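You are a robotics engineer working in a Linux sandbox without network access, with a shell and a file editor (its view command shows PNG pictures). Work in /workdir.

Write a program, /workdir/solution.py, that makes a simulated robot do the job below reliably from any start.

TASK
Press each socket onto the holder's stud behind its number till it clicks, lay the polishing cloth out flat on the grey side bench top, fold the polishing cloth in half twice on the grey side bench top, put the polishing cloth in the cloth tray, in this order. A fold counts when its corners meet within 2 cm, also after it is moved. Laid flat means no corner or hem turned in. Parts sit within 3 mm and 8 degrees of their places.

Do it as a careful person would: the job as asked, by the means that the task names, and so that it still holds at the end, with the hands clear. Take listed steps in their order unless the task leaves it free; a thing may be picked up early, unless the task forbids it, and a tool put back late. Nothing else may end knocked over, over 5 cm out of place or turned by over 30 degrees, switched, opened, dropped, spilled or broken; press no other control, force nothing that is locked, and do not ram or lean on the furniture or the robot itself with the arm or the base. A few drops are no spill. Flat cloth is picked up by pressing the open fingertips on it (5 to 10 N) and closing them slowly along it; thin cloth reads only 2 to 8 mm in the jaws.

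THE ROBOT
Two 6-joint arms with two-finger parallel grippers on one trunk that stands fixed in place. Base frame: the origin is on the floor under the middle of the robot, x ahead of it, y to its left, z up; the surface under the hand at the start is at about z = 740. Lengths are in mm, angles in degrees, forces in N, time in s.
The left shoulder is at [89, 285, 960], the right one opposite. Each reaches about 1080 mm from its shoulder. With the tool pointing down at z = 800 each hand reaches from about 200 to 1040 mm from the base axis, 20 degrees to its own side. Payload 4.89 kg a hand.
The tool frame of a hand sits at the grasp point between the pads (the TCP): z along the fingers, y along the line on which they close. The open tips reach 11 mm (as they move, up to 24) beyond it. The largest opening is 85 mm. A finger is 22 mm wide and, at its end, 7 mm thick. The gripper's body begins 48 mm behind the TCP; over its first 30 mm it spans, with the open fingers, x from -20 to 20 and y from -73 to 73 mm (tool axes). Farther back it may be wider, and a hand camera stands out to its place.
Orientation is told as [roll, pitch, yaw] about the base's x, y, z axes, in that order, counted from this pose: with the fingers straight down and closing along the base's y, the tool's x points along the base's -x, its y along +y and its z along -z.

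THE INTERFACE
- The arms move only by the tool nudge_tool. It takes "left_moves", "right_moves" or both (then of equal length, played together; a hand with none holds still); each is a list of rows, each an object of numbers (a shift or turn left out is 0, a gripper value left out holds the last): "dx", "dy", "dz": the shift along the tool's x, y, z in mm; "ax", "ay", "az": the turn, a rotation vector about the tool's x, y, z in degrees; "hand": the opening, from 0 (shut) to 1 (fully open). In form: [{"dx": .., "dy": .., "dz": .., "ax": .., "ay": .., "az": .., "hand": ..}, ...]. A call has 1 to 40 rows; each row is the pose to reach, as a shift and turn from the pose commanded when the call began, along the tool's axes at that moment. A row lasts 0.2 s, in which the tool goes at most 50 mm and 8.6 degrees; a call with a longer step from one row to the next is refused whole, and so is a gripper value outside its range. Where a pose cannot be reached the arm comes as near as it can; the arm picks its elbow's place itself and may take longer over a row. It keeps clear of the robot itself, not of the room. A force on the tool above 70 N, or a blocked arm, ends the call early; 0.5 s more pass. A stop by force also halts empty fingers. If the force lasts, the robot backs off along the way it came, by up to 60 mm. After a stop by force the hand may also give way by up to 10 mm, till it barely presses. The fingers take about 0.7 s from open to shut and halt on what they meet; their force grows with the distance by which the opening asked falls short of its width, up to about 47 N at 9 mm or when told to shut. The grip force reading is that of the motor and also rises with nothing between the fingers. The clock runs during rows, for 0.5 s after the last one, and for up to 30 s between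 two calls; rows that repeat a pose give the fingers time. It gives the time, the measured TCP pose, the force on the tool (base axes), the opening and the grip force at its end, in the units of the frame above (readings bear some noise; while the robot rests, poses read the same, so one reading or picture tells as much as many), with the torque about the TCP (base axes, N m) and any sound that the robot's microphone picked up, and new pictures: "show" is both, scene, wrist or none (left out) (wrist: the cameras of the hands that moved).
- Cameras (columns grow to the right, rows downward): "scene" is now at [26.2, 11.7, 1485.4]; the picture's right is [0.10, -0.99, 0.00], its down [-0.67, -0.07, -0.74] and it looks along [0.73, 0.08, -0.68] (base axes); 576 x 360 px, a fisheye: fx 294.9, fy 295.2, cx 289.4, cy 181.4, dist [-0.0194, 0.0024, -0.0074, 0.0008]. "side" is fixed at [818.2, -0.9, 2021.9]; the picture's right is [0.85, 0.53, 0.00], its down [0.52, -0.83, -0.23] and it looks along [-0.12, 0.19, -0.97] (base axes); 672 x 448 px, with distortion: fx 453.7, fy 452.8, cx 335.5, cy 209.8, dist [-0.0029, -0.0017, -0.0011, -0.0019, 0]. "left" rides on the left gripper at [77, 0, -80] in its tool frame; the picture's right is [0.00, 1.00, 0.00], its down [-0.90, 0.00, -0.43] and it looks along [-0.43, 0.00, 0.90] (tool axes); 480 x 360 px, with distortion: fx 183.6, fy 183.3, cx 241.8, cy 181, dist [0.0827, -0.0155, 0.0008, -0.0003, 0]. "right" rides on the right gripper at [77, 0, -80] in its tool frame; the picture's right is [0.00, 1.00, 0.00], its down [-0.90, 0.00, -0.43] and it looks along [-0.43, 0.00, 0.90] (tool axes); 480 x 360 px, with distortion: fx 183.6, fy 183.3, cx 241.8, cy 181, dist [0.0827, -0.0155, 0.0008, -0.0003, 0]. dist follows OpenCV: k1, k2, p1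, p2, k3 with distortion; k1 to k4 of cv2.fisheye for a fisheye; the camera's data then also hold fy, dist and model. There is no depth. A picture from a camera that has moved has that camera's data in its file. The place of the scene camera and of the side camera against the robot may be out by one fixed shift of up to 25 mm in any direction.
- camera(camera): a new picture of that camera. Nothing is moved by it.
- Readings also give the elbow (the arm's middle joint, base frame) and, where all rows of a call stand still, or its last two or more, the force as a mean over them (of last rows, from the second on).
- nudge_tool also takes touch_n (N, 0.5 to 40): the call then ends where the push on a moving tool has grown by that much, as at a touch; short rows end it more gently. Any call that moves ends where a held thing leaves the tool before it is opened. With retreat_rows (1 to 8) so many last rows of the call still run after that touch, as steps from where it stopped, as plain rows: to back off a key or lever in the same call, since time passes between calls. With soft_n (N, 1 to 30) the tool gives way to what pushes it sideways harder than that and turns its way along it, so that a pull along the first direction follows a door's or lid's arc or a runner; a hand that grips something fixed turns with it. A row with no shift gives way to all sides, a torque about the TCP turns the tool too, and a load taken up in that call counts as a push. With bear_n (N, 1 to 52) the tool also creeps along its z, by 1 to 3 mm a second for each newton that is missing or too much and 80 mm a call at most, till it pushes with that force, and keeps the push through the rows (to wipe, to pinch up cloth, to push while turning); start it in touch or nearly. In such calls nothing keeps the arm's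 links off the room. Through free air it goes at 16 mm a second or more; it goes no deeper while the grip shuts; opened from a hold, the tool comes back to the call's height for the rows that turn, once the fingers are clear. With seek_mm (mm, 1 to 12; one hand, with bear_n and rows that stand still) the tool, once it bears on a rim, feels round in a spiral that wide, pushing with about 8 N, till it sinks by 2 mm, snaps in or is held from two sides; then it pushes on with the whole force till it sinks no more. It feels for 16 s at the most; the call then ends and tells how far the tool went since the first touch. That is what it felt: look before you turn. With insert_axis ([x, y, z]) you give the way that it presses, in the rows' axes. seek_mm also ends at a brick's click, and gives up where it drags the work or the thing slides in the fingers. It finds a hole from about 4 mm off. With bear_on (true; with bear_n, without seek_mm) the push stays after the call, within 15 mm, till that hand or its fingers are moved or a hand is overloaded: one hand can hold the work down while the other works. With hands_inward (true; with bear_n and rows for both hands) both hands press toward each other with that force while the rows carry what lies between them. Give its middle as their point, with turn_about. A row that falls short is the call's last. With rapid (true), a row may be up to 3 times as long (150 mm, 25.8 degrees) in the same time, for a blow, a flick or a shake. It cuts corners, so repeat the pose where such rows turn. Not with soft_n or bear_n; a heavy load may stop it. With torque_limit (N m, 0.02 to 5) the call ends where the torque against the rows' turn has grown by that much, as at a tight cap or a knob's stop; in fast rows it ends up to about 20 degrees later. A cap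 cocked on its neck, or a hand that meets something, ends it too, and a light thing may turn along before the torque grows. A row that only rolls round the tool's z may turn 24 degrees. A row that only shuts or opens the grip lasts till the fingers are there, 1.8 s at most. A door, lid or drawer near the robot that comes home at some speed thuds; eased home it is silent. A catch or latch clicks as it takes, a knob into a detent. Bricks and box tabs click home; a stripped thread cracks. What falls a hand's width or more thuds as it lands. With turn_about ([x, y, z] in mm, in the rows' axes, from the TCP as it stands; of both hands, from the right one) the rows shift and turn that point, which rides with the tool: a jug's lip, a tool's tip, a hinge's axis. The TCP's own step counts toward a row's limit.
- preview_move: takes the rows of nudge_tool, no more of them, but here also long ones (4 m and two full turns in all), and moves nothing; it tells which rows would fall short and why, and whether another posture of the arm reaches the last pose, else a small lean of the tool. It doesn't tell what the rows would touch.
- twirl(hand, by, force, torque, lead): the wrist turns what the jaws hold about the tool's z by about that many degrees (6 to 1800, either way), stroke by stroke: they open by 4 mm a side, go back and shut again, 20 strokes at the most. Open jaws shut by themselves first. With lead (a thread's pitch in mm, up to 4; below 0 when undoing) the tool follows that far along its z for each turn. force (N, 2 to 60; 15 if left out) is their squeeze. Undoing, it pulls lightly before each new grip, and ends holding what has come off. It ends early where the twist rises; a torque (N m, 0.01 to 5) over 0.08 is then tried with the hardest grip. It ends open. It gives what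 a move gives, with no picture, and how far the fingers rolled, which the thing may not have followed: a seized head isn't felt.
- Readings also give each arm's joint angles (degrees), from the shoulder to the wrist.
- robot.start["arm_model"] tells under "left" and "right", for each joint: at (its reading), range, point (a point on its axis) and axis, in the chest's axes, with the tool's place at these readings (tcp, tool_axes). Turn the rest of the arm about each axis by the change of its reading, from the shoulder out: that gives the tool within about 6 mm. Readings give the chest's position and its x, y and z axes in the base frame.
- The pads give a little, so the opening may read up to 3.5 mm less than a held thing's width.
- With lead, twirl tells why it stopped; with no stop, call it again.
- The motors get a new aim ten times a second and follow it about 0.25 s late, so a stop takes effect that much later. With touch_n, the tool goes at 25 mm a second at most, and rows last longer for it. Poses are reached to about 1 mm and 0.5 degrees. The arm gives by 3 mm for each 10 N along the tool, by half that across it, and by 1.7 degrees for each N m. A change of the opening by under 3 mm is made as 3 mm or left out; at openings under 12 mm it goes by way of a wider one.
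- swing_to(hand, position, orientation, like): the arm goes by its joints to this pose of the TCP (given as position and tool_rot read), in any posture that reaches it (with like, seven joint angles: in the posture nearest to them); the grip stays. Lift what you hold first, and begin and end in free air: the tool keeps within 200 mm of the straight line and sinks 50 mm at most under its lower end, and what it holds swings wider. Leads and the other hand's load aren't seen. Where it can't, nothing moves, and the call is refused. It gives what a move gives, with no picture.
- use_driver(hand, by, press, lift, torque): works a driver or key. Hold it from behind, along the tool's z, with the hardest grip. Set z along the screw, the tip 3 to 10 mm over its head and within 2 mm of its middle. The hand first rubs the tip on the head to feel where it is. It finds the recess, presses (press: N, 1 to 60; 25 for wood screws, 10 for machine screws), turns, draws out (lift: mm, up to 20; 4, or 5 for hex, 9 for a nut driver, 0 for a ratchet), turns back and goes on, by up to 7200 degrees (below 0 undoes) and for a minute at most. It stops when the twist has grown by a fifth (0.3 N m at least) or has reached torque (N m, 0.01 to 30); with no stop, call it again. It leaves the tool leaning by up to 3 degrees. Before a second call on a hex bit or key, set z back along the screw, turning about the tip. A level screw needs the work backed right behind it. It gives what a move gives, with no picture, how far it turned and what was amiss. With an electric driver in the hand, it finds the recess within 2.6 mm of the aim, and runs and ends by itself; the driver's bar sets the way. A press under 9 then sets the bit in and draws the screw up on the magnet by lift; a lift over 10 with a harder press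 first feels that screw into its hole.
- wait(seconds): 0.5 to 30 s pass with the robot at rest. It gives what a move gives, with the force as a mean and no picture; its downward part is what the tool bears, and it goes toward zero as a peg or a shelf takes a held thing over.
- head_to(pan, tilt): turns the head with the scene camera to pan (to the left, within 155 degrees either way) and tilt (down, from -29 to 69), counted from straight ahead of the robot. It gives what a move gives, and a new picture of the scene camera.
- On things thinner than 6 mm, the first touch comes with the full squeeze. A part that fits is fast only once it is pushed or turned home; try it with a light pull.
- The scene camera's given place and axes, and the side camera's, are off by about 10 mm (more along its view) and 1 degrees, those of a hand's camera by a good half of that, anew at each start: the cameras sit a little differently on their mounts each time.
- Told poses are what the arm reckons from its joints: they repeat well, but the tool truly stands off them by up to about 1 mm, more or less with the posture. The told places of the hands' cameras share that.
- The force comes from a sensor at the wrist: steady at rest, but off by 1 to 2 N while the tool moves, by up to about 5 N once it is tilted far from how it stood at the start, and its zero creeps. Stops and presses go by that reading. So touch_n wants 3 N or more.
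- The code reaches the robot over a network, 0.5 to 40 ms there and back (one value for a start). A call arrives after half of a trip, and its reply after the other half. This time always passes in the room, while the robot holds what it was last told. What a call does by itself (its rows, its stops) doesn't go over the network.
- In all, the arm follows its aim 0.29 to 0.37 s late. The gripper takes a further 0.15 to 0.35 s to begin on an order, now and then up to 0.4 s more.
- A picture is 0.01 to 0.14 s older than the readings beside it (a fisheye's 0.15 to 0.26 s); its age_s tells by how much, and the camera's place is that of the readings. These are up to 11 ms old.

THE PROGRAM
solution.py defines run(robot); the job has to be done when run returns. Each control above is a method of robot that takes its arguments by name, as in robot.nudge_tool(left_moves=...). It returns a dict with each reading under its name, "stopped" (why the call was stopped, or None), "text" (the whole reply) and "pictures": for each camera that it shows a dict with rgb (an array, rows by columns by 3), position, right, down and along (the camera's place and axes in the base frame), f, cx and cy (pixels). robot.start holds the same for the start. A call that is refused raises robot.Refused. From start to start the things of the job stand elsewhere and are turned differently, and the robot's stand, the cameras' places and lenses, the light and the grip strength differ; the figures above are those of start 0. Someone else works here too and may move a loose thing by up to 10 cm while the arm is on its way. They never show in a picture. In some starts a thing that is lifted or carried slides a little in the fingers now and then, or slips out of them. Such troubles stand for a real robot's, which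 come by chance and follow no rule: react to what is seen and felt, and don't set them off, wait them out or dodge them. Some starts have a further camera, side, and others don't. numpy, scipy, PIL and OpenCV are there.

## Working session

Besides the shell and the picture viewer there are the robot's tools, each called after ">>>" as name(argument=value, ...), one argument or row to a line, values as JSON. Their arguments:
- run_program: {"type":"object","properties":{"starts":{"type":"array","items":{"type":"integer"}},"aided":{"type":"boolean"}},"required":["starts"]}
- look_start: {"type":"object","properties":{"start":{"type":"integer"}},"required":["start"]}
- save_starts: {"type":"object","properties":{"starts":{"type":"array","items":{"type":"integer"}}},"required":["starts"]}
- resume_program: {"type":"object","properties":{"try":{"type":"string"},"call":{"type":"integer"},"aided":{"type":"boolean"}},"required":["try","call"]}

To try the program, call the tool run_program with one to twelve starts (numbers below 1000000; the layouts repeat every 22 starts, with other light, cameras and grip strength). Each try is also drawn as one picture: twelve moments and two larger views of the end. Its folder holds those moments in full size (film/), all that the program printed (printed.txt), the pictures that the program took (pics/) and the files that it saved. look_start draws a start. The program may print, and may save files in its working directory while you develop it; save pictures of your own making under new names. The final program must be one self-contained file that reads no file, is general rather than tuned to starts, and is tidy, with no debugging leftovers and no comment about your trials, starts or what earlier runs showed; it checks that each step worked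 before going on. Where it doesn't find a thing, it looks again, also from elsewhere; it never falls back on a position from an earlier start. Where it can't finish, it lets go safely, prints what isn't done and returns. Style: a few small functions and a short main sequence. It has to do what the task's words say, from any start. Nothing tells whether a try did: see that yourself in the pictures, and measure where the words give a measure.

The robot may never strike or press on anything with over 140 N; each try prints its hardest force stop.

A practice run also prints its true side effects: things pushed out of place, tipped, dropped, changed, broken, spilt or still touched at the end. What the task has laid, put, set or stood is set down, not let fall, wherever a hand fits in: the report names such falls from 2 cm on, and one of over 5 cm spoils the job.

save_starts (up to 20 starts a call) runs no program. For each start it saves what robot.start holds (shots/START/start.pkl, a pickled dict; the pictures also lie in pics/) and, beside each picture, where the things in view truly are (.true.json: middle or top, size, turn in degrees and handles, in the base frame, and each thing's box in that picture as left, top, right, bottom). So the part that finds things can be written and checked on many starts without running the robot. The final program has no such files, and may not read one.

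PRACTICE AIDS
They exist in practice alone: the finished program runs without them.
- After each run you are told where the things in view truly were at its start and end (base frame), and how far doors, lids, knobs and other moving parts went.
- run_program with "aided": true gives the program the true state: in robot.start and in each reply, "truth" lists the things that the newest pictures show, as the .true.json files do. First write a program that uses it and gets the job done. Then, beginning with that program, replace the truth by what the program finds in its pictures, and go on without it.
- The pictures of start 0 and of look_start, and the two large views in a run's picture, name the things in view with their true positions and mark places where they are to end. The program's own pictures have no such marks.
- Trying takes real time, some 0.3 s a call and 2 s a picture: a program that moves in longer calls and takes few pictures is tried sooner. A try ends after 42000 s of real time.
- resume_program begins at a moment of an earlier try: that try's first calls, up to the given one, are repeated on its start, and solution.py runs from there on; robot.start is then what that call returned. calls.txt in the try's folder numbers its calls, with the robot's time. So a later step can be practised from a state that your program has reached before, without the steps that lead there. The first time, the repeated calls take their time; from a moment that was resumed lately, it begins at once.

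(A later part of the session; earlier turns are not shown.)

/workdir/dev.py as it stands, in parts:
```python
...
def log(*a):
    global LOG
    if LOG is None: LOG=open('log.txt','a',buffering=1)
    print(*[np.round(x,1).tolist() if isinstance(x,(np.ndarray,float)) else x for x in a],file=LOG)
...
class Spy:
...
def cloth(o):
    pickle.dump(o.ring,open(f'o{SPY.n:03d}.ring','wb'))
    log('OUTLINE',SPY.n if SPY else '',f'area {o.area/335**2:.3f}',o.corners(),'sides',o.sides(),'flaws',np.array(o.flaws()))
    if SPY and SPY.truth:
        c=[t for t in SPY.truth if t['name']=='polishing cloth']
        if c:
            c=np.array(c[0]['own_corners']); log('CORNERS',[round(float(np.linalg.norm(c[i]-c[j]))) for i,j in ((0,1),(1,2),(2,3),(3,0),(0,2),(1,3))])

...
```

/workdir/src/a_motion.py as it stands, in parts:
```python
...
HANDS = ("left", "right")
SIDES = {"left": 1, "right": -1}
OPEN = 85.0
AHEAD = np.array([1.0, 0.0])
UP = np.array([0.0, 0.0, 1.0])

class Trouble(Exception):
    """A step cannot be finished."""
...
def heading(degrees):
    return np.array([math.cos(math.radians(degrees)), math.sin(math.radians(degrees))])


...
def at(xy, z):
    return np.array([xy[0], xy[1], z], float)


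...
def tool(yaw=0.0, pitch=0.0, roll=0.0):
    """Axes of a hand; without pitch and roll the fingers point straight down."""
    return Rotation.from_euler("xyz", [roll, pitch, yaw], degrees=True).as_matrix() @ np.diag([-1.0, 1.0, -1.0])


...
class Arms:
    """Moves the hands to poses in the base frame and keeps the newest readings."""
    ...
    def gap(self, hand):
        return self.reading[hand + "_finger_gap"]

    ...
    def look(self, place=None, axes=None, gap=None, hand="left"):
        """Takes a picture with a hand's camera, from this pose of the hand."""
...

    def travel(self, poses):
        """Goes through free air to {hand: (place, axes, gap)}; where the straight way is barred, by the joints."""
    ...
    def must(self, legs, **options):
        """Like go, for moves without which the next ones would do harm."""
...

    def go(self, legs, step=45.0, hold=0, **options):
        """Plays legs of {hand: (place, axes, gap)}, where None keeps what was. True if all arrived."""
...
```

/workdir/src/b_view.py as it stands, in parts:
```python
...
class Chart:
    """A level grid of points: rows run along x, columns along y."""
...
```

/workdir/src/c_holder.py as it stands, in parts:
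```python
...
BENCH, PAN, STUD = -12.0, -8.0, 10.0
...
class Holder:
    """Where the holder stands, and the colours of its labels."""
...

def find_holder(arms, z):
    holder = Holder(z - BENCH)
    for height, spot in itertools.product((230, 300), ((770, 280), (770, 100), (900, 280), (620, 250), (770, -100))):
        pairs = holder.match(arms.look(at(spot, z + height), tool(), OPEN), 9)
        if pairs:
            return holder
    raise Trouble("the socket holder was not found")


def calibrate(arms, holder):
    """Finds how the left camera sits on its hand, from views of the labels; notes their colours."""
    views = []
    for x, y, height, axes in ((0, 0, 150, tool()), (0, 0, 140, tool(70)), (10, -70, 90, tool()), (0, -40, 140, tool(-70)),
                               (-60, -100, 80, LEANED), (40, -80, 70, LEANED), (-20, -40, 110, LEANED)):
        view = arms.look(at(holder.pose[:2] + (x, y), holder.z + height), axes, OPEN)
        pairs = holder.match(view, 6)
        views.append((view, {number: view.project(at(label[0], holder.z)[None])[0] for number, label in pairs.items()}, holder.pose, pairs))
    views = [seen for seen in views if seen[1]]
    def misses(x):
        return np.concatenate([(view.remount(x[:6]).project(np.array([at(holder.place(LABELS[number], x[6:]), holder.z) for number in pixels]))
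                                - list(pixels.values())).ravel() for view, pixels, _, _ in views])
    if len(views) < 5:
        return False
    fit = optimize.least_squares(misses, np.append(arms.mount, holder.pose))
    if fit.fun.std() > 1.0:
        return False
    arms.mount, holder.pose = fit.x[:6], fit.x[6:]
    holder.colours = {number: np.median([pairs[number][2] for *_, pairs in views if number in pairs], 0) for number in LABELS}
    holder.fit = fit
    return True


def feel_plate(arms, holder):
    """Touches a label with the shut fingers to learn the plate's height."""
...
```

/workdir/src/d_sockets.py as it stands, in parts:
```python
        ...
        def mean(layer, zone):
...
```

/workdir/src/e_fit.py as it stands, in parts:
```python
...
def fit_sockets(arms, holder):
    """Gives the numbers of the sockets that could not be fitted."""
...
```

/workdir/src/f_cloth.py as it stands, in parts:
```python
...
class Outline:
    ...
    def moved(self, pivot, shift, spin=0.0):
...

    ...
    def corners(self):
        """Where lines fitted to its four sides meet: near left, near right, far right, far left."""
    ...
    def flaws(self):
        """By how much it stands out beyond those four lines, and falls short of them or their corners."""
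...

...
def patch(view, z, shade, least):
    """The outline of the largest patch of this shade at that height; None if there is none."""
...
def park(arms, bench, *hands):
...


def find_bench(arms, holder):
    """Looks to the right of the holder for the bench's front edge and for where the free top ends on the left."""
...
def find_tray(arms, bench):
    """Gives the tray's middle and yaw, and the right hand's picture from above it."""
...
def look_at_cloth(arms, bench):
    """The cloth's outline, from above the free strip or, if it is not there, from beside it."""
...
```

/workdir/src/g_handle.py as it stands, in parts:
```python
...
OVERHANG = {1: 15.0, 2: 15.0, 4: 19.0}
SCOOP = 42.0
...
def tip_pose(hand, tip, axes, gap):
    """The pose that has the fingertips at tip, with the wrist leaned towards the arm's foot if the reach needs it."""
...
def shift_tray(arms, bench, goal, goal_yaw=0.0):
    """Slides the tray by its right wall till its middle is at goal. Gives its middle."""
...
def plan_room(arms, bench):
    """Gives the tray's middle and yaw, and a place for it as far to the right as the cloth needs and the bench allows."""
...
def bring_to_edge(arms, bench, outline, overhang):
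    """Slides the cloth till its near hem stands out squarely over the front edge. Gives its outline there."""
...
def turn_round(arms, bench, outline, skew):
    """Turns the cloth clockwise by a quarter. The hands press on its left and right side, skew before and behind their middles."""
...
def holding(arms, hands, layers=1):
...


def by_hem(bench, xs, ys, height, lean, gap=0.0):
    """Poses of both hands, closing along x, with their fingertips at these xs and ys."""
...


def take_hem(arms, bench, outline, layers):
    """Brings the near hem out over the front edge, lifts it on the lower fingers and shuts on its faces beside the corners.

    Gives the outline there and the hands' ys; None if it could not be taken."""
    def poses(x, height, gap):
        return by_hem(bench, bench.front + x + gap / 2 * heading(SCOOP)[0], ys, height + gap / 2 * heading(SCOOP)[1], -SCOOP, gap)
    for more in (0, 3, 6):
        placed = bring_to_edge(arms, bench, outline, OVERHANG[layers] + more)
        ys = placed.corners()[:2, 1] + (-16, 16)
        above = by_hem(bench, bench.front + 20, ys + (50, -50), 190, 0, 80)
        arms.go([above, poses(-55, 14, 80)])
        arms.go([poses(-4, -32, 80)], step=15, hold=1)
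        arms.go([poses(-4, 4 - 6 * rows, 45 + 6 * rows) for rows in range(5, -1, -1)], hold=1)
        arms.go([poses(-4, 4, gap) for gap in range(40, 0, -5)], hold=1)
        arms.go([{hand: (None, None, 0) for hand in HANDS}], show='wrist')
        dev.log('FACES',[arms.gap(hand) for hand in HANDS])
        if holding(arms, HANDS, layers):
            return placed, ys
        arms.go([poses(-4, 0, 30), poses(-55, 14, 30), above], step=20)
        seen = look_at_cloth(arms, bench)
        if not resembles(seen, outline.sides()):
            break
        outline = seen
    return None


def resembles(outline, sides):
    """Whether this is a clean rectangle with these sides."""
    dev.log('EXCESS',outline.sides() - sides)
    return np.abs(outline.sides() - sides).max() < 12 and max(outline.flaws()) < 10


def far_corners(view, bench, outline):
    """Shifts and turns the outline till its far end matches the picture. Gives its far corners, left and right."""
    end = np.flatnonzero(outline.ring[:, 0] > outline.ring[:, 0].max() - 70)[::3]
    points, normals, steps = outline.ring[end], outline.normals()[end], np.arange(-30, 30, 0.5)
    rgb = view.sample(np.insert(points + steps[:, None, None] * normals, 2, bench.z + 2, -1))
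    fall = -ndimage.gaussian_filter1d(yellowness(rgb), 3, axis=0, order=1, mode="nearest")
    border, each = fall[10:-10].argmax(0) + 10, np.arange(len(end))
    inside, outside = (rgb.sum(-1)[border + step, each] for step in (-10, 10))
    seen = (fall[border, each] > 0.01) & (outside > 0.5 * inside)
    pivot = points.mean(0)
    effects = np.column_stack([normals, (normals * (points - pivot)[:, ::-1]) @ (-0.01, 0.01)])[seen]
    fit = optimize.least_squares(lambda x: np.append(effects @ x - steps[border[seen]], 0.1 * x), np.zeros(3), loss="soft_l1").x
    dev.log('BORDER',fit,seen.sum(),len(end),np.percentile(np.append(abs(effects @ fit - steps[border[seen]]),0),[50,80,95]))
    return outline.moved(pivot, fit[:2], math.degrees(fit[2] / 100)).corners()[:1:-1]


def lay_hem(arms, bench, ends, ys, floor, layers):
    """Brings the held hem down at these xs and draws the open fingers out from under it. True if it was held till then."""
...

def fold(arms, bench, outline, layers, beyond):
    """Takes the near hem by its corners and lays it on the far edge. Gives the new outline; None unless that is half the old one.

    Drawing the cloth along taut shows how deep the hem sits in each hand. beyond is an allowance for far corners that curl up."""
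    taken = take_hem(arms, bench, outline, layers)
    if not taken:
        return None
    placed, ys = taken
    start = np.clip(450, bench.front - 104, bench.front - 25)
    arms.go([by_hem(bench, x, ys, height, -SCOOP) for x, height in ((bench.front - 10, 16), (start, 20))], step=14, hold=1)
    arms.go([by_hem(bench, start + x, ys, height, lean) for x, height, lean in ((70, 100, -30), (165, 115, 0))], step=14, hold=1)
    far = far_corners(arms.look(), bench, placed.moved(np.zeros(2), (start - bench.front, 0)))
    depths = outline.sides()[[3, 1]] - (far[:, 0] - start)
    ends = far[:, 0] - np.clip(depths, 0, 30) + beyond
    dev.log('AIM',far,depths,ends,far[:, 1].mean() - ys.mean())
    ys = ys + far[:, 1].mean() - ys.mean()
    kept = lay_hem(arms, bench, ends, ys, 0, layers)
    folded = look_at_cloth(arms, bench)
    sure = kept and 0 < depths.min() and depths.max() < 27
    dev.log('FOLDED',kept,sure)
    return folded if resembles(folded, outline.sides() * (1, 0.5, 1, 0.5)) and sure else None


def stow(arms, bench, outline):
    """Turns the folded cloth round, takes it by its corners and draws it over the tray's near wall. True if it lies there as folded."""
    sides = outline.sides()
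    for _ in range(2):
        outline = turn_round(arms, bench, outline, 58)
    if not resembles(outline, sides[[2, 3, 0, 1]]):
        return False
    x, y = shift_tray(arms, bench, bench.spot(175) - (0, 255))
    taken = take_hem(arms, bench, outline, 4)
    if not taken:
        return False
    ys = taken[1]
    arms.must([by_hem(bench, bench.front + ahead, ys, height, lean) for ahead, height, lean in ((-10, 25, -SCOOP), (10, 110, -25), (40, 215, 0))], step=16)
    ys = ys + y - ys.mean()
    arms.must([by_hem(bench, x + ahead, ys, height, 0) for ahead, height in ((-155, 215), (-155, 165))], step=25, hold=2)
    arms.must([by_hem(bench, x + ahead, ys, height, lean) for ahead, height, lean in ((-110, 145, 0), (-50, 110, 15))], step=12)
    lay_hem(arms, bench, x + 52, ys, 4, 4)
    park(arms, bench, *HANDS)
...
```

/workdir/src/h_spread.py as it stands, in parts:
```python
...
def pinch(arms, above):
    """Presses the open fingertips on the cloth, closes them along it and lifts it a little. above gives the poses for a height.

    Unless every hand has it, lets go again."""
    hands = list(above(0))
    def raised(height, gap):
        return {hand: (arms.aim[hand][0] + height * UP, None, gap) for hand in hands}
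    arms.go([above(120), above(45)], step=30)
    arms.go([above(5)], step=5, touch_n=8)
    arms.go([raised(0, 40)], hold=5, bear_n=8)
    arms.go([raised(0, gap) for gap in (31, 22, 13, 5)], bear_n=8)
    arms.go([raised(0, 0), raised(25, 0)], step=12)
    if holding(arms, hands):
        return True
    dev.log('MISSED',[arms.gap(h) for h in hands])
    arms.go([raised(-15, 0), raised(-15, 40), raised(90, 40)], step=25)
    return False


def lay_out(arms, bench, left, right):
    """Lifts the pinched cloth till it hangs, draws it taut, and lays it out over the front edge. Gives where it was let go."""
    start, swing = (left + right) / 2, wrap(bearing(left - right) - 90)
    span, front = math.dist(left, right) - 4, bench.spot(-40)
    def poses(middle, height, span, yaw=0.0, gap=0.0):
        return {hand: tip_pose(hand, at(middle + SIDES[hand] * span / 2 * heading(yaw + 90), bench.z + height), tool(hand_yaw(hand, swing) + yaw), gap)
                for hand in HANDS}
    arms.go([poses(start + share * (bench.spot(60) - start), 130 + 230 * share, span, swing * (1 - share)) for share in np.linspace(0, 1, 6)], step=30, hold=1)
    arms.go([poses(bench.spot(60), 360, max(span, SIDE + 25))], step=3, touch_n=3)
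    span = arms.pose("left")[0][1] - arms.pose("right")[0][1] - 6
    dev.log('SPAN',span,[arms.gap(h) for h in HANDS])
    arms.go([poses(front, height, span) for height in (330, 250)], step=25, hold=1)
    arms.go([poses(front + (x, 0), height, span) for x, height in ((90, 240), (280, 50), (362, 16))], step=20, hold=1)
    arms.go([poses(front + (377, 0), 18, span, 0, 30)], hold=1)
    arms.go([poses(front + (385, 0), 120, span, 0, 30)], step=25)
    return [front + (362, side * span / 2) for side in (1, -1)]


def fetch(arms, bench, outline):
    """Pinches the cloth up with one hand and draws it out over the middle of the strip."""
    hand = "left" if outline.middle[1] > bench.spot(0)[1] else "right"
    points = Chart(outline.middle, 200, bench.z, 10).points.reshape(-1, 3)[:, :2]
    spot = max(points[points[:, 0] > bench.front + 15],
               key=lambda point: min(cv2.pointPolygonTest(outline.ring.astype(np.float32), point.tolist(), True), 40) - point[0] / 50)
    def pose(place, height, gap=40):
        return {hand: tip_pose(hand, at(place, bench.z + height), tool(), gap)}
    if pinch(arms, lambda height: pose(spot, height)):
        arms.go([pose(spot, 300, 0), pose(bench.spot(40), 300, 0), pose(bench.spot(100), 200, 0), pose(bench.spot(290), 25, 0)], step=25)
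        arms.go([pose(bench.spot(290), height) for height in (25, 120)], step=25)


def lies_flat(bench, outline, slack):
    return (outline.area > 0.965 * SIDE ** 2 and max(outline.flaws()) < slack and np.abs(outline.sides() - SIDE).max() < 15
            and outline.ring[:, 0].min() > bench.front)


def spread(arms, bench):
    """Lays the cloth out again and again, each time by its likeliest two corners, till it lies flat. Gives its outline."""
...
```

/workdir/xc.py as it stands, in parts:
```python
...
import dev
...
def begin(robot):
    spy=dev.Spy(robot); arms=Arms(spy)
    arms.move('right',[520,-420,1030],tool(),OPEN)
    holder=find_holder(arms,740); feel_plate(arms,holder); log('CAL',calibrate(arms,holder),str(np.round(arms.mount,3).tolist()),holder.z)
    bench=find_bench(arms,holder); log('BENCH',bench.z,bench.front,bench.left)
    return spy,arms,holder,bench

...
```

```bash
cd /workdir && python - <<'E'
p='src/g_handle.py'; s=open(p).read()
a=s.index('def take_hem('); b=s.index('def far_corners(')
s=s[:a]+'''def take_hem(arms, bench, outline, layers):
    """Brings the near hem out over the front edge, lifts it on the lower fingers and shuts on its faces beside the corners.

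    Gives the outline there and the hands' ys."""
    def poses(x, height, gap):
        return by_hem(bench, bench.front + x + gap / 2 * heading(SCOOP)[0], ys, height + gap / 2 * heading(SCOOP)[1], -SCOOP, gap)
    for more in (0, 3, 6):
        placed = bring_to_edge(arms, bench, outline, OVERHANG[layers] + more)
        ys = placed.corners()[:2, 1] + (-16, 16)
        above = by_hem(bench, bench.front + 20, ys + (50, -50), 190, 0, 80)
        arms.must([above, poses(-55, 14, 80)])
        arms.go([poses(-4, -32, 80)], step=15, hold=1)
        arms.go([poses(-4, 4 - 6 * rows, 45 + 6 * rows) for rows in range(5, -1, -1)], hold=1)
        arms.go([poses(-4, 4, gap) for gap in range(40, 0, -5)], hold=1)
        arms.go([{hand: (None, None, 0) for hand in HANDS}], show='wrist')
        dev.log('FACES',[arms.gap(hand) for hand in HANDS])
        if holding(arms, HANDS, layers):
            return placed, ys
        arms.go([poses(-4, 0, 30), poses(-55, 14, 30), above], step=20)
        sides, outline = outline.sides(), look_at_cloth(arms, bench)
        if not resembles(outline, sides, 18):
            break
    raise Trouble("the cloth's hem could not be taken")


def resembles(outline, sides, slack):
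    """Whether this is a clean rectangle with these sides, or sides that are longer by slack at most."""
    excess = outline.sides() - sides
    dev.log('EXCESS',excess)
    return np.all((excess > -18) & (excess < slack)) and max(outline.flaws()) < 10


'''+s[b:]
a=s.index('def fold(')
s=s[:a]+'''def fold(arms, bench, outline, layers, beyond):
    """Takes the near hem by its corners and lays it on the far edge. Gives the new outline, which has to be half the old one.

    Drawing the cloth along taut shows how deep the hem sits in each hand. beyond is an allowance for far corners that curl up."""
    placed, ys = take_hem(arms, bench, outline, layers)
    start = np.clip(450, bench.front - 104, bench.front - 25)
    arms.must([by_hem(bench, x, ys, height, -SCOOP) for x, height in ((bench.front - 10, 16), (start, 20))], step=14, hold=1)
    arms.must([by_hem(bench, start + x, ys, height, lean) for x, height, lean in ((70, 100, -30), (165, 115, 0))], step=14, hold=1)
    far = far_corners(arms.look(), bench, placed.moved(np.zeros(2), (start - bench.front, 0)))
    depths = outline.sides()[[3, 1]] - (far[:, 0] - start)
    ends = far[:, 0] - np.clip(depths, 0, 30) + beyond
    dev.log('AIM',far,depths,ends,far[:, 1].mean() - ys.mean())
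    kept = lay_hem(arms, bench, ends, ys + far[:, 1].mean() - ys.mean(), 0, layers)
    folded = look_at_cloth(arms, bench)
    sure = kept and 0 < depths.min() and depths.max() < 27
    dev.log('FOLDED',kept,sure)
    if not (resembles(folded, outline.sides() * (1, 0.5, 1, 0.5), (12, 8, 12, 8)) and sure):
        raise Trouble("the cloth's corners do not meet")
    return folded


def stow(arms, bench, outline):
    """Turns the folded cloth round, takes it by its corners and draws it over the tray's near wall."""
    sides = outline.sides()
    for _ in range(2):
        outline = turn_round(arms, bench, outline, 58)
    x, y = shift_tray(arms, bench, bench.spot(175) - (0, 255))
    _, ys = take_hem(arms, bench, outline, 4)
    arms.must([by_hem(bench, bench.front + ahead, ys, height, lean) for ahead, height, lean in ((-10, 25, -SCOOP), (10, 110, -25), (40, 215, 0))], step=16)
    ys = ys + y - ys.mean()
    arms.must([by_hem(bench, x - 155, ys, height, 0) for height in (215, 165)], step=25, hold=2)
    arms.must([by_hem(bench, x + ahead, ys, height, lean) for ahead, height, lean in ((-110, 145, 0), (-50, 110, 15))], step=12)
    lay_hem(arms, bench, x + 56, ys, 4, 4)
    park(arms, bench, *HANDS)
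    tray, _, view = find_tray(arms, bench)
    laid = patch(view, bench.z + 6, yellowness, 0.15)
    if laid: dev.cloth(laid); dev.log('STOWED',laid.middle-tray)
    if not (laid and resembles(laid, sides[[0, 3, 2, 1]], 8) and np.abs(laid.ring - tray).max() < TRAY / 2 + 5):
        raise Trouble("the cloth does not lie neatly folded in its tray")
'''
open(p,'w').write(s)

p='src/h_spread.py'; s=open(p).read()
s=s.replace("    arms.go([poses(start + share","    arms.must([poses(start + share")
s=s.replace("    arms.go([poses(front, height, span)","    arms.must([poses(front, height, span)")
s=s.replace("    arms.go([poses(front + (x, 0), height, span)","    arms.must([poses(front + (x, 0), height, span)")
s=s.replace("    arms.go([above(120), above(45)], step=30)","    arms.must([above(120), above(45)], step=30)")
a=s.index('def fetch('); b=s.index('def lies_flat')
s=s[:a]+'''def fetch(arms, bench, outline):
    """Pinches the cloth up with one hand, away from the tray's walls, and draws it out over the middle of the strip."""
    points = Chart(outline.middle, 200, bench.z, 10).points.reshape(-1, 3)[:, :2]
    points = points[(points[:, 0] > bench.front + 15) & (points[:, 1] < bench.left - 30) & (abs(abs(points - bench.tray).max(1) - TRAY / 2) > 35)]
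    spot = max(points, default=bench.spot(50),
               key=lambda point: min(cv2.pointPolygonTest(outline.ring.astype(np.float32), point.tolist(), True), 40) - point[0] / 50)
    hand = "left" if spot[1] > bench.spot(0)[1] else "right"
    def pose(place, height, gap=40):
        return {hand: tip_pose(hand, at(place, bench.z + height), tool(), gap)}
    park(arms, bench, *HANDS)
    if pinch(arms, lambda height: pose(spot, height)):
        arms.must([pose(spot, 330, 0), pose(bench.spot(70), 330, 0), pose(bench.spot(120), 200, 0), pose(bench.spot(290), 20, 0)], step=25)
        arms.go([pose(bench.spot(290), height) for height in (20, 120)], step=25)


'''+s[b:]
open(p,'w').write(s)

open('src/i_main.py','w').write('''

# ---------------------------------------------------------------- the job

def let_down(arms, x=None):
    """Lowers what the hands still hold till it touches, at this x if one is given. Opens them and lifts them clear."""
    def shifted(hands, shift, gap=None):
        return [{hand: (arms.aim[hand][0] + shift, None, gap and min(arms.gap(hand) + gap, OPEN)) for hand in hands}]
    hands = [hand for hand in HANDS if arms.gap(hand) > 0.9 and arms.reading[hand + "_grasp_force"] > 10]
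    if hands:
        if x is not None:
            arms.go(shifted(hands, 100 * UP), step=20)
            arms.go(shifted(hands, at((x - arms.aim[hands[0]][0][0], 0), 0)), step=20)
        arms.go(shifted(hands, -500 * UP), step=10, touch_n=5)
        arms.go(shifted(hands, 3 * UP, 15))
        arms.go(shifted(hands, 120 * UP), step=20)


def put_sockets_on(arms):
    """Gives the holder."""
    arms.travel({"right": (at((520, -420), TOP + 290), tool(), OPEN)})
    holder = find_holder(arms)
    feel_plate(arms, holder)
    if not any(calibrate(arms, holder) for _ in range(3)):
        raise Trouble("the holder's labels could not be made out")
    dev.log('CAL',True,str(np.round(arms.mount,3).tolist()),holder.z)
    missing = fit_sockets(arms, holder)
    if missing:
        raise Trouble(f"sockets {missing} are not on their studs")
    return holder


def put_cloth_away(arms, bench):
    """Spreads, folds and stows the cloth; whenever a check fails, begins again with spreading it. The tray ends where it stood."""
    dev.log('BENCH',bench.z,bench.front,bench.left)
    arms.halt_on_loss = False
    home, aside = plan_room(arms, bench)
    try:
        for rounds_left in range(5, -1, -1):
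            try:
                bench.right = shift_tray(arms, bench, aside)[1] + TRAY / 2
                dev.log('STRIP',bench.right,bench.left)
                flat = spread(arms, bench)
                dev.log('FLAT')
                half = fold(arms, bench, flat, layers=1, beyond=2)
                quarter = fold(arms, bench, turn_round(arms, bench, half, 0), layers=2, beyond=-3)
                return stow(arms, bench, quarter)
            except Trouble as trouble:
                dev.log('REDO',trouble)
                let_down(arms, bench.front + 200)
                if not rounds_left:
                    raise
    finally:
        shift_tray(arms, bench, *home)


def run(robot):
    arms = Arms(robot)
    undone = "the sockets and the cloth"
    try:
        holder = put_sockets_on(arms)
        undone = "the cloth"
        put_cloth_away(arms, find_bench(arms, holder))
        dev.log('DONE')
    except (Trouble, robot.Refused) as trouble:
        let_down(arms)
        print(f"Not done: {undone}, as {trouble}.")
''')
p='src/c_holder.py'; s=open(p).read()
s=s.replace('''def find_holder(arms, z):
    holder = Holder(z - BENCH)''','''def find_holder(arms):
    holder = Holder(TOP - BENCH)''').replace("at(spot, z + height), tool(), OPEN), 9)","at(spot, TOP + height), tool(), OPEN), 9)")
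s=s.replace("    holder.fit = fit\n","")
open(p,'w').write(s)
p='src/a_motion.py'; s=open(p).read()
s=s.replace("OPEN = 85.0\n","OPEN = 85.0\nTOP = 740.0\n")
open(p,'w').write(s)
p='xc.py'; s=open(p).read()
s=s.replace("find_holder(arms,740)","find_holder(arms)").replace("; log('BENCH',bench.z,bench.front,bench.left)","")
open(p,'w').write(s)
E
cat > solution.py <<'E'
import sys; sys.path.insert(0,'/workdir')
import xc, dev
def run(robot):
    xc.run(dev.Spy(robot))
E
python -c "import xc"; cat summ.py
```

```text
import pickle,json,glob
for i in range(24):
    s=pickle.load(open(f'shots/{i}/start.pkl','rb'))
    th={}
    for f in glob.glob(f'shots/{i}/pics/*.true.json'):
        for t in json.load(open(f))['things']: th[t['name']]=t
    print('==',i,list(s['pictures']) if 'pictures' in s else [k for k in ('scene','left','right','side') if k in s], s['left_position'],s['right_position'],s['head pan, tilt'],s['chest position'])
    so=[(n.split()[0],t['centre'],t['size'][0],t['size'][2]) for n,t in th.items() if 'socket' in n]
    print('   ',len(so),' '.join(f"{a}:{b[0]:.0f},{b[1]:.0f},{b[2]:.0f}/{c:.0f}x{d:.0f}" for a,b,c,d in so))
    for n,t in th.items():
        if 'socket' not in n: print('   ',n,{k:v for k,v in t.items() if k not in('name','box','corners')})
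```

```bash
cd /workdir && sed -i 's/            except Trouble as trouble:\n                dev.log/XX/' src/i_main.py && python - <<'E'
p='/workdir/src/i_main.py'; s=open(p).read()
s=s.replace("            except Trouble as trouble:\n                dev.log('REDO',trouble)","            except (Trouble, arms.robot.Refused) as trouble:\n                dev.log('REDO',trouble)")
open(p,'w').write(s)
E
python -c "import xc"; du -sh runs; df -h /workdir | tail -1
```

```text
3.3G	runs
/dev/vda        252G  4.9G   77G   6% /
```

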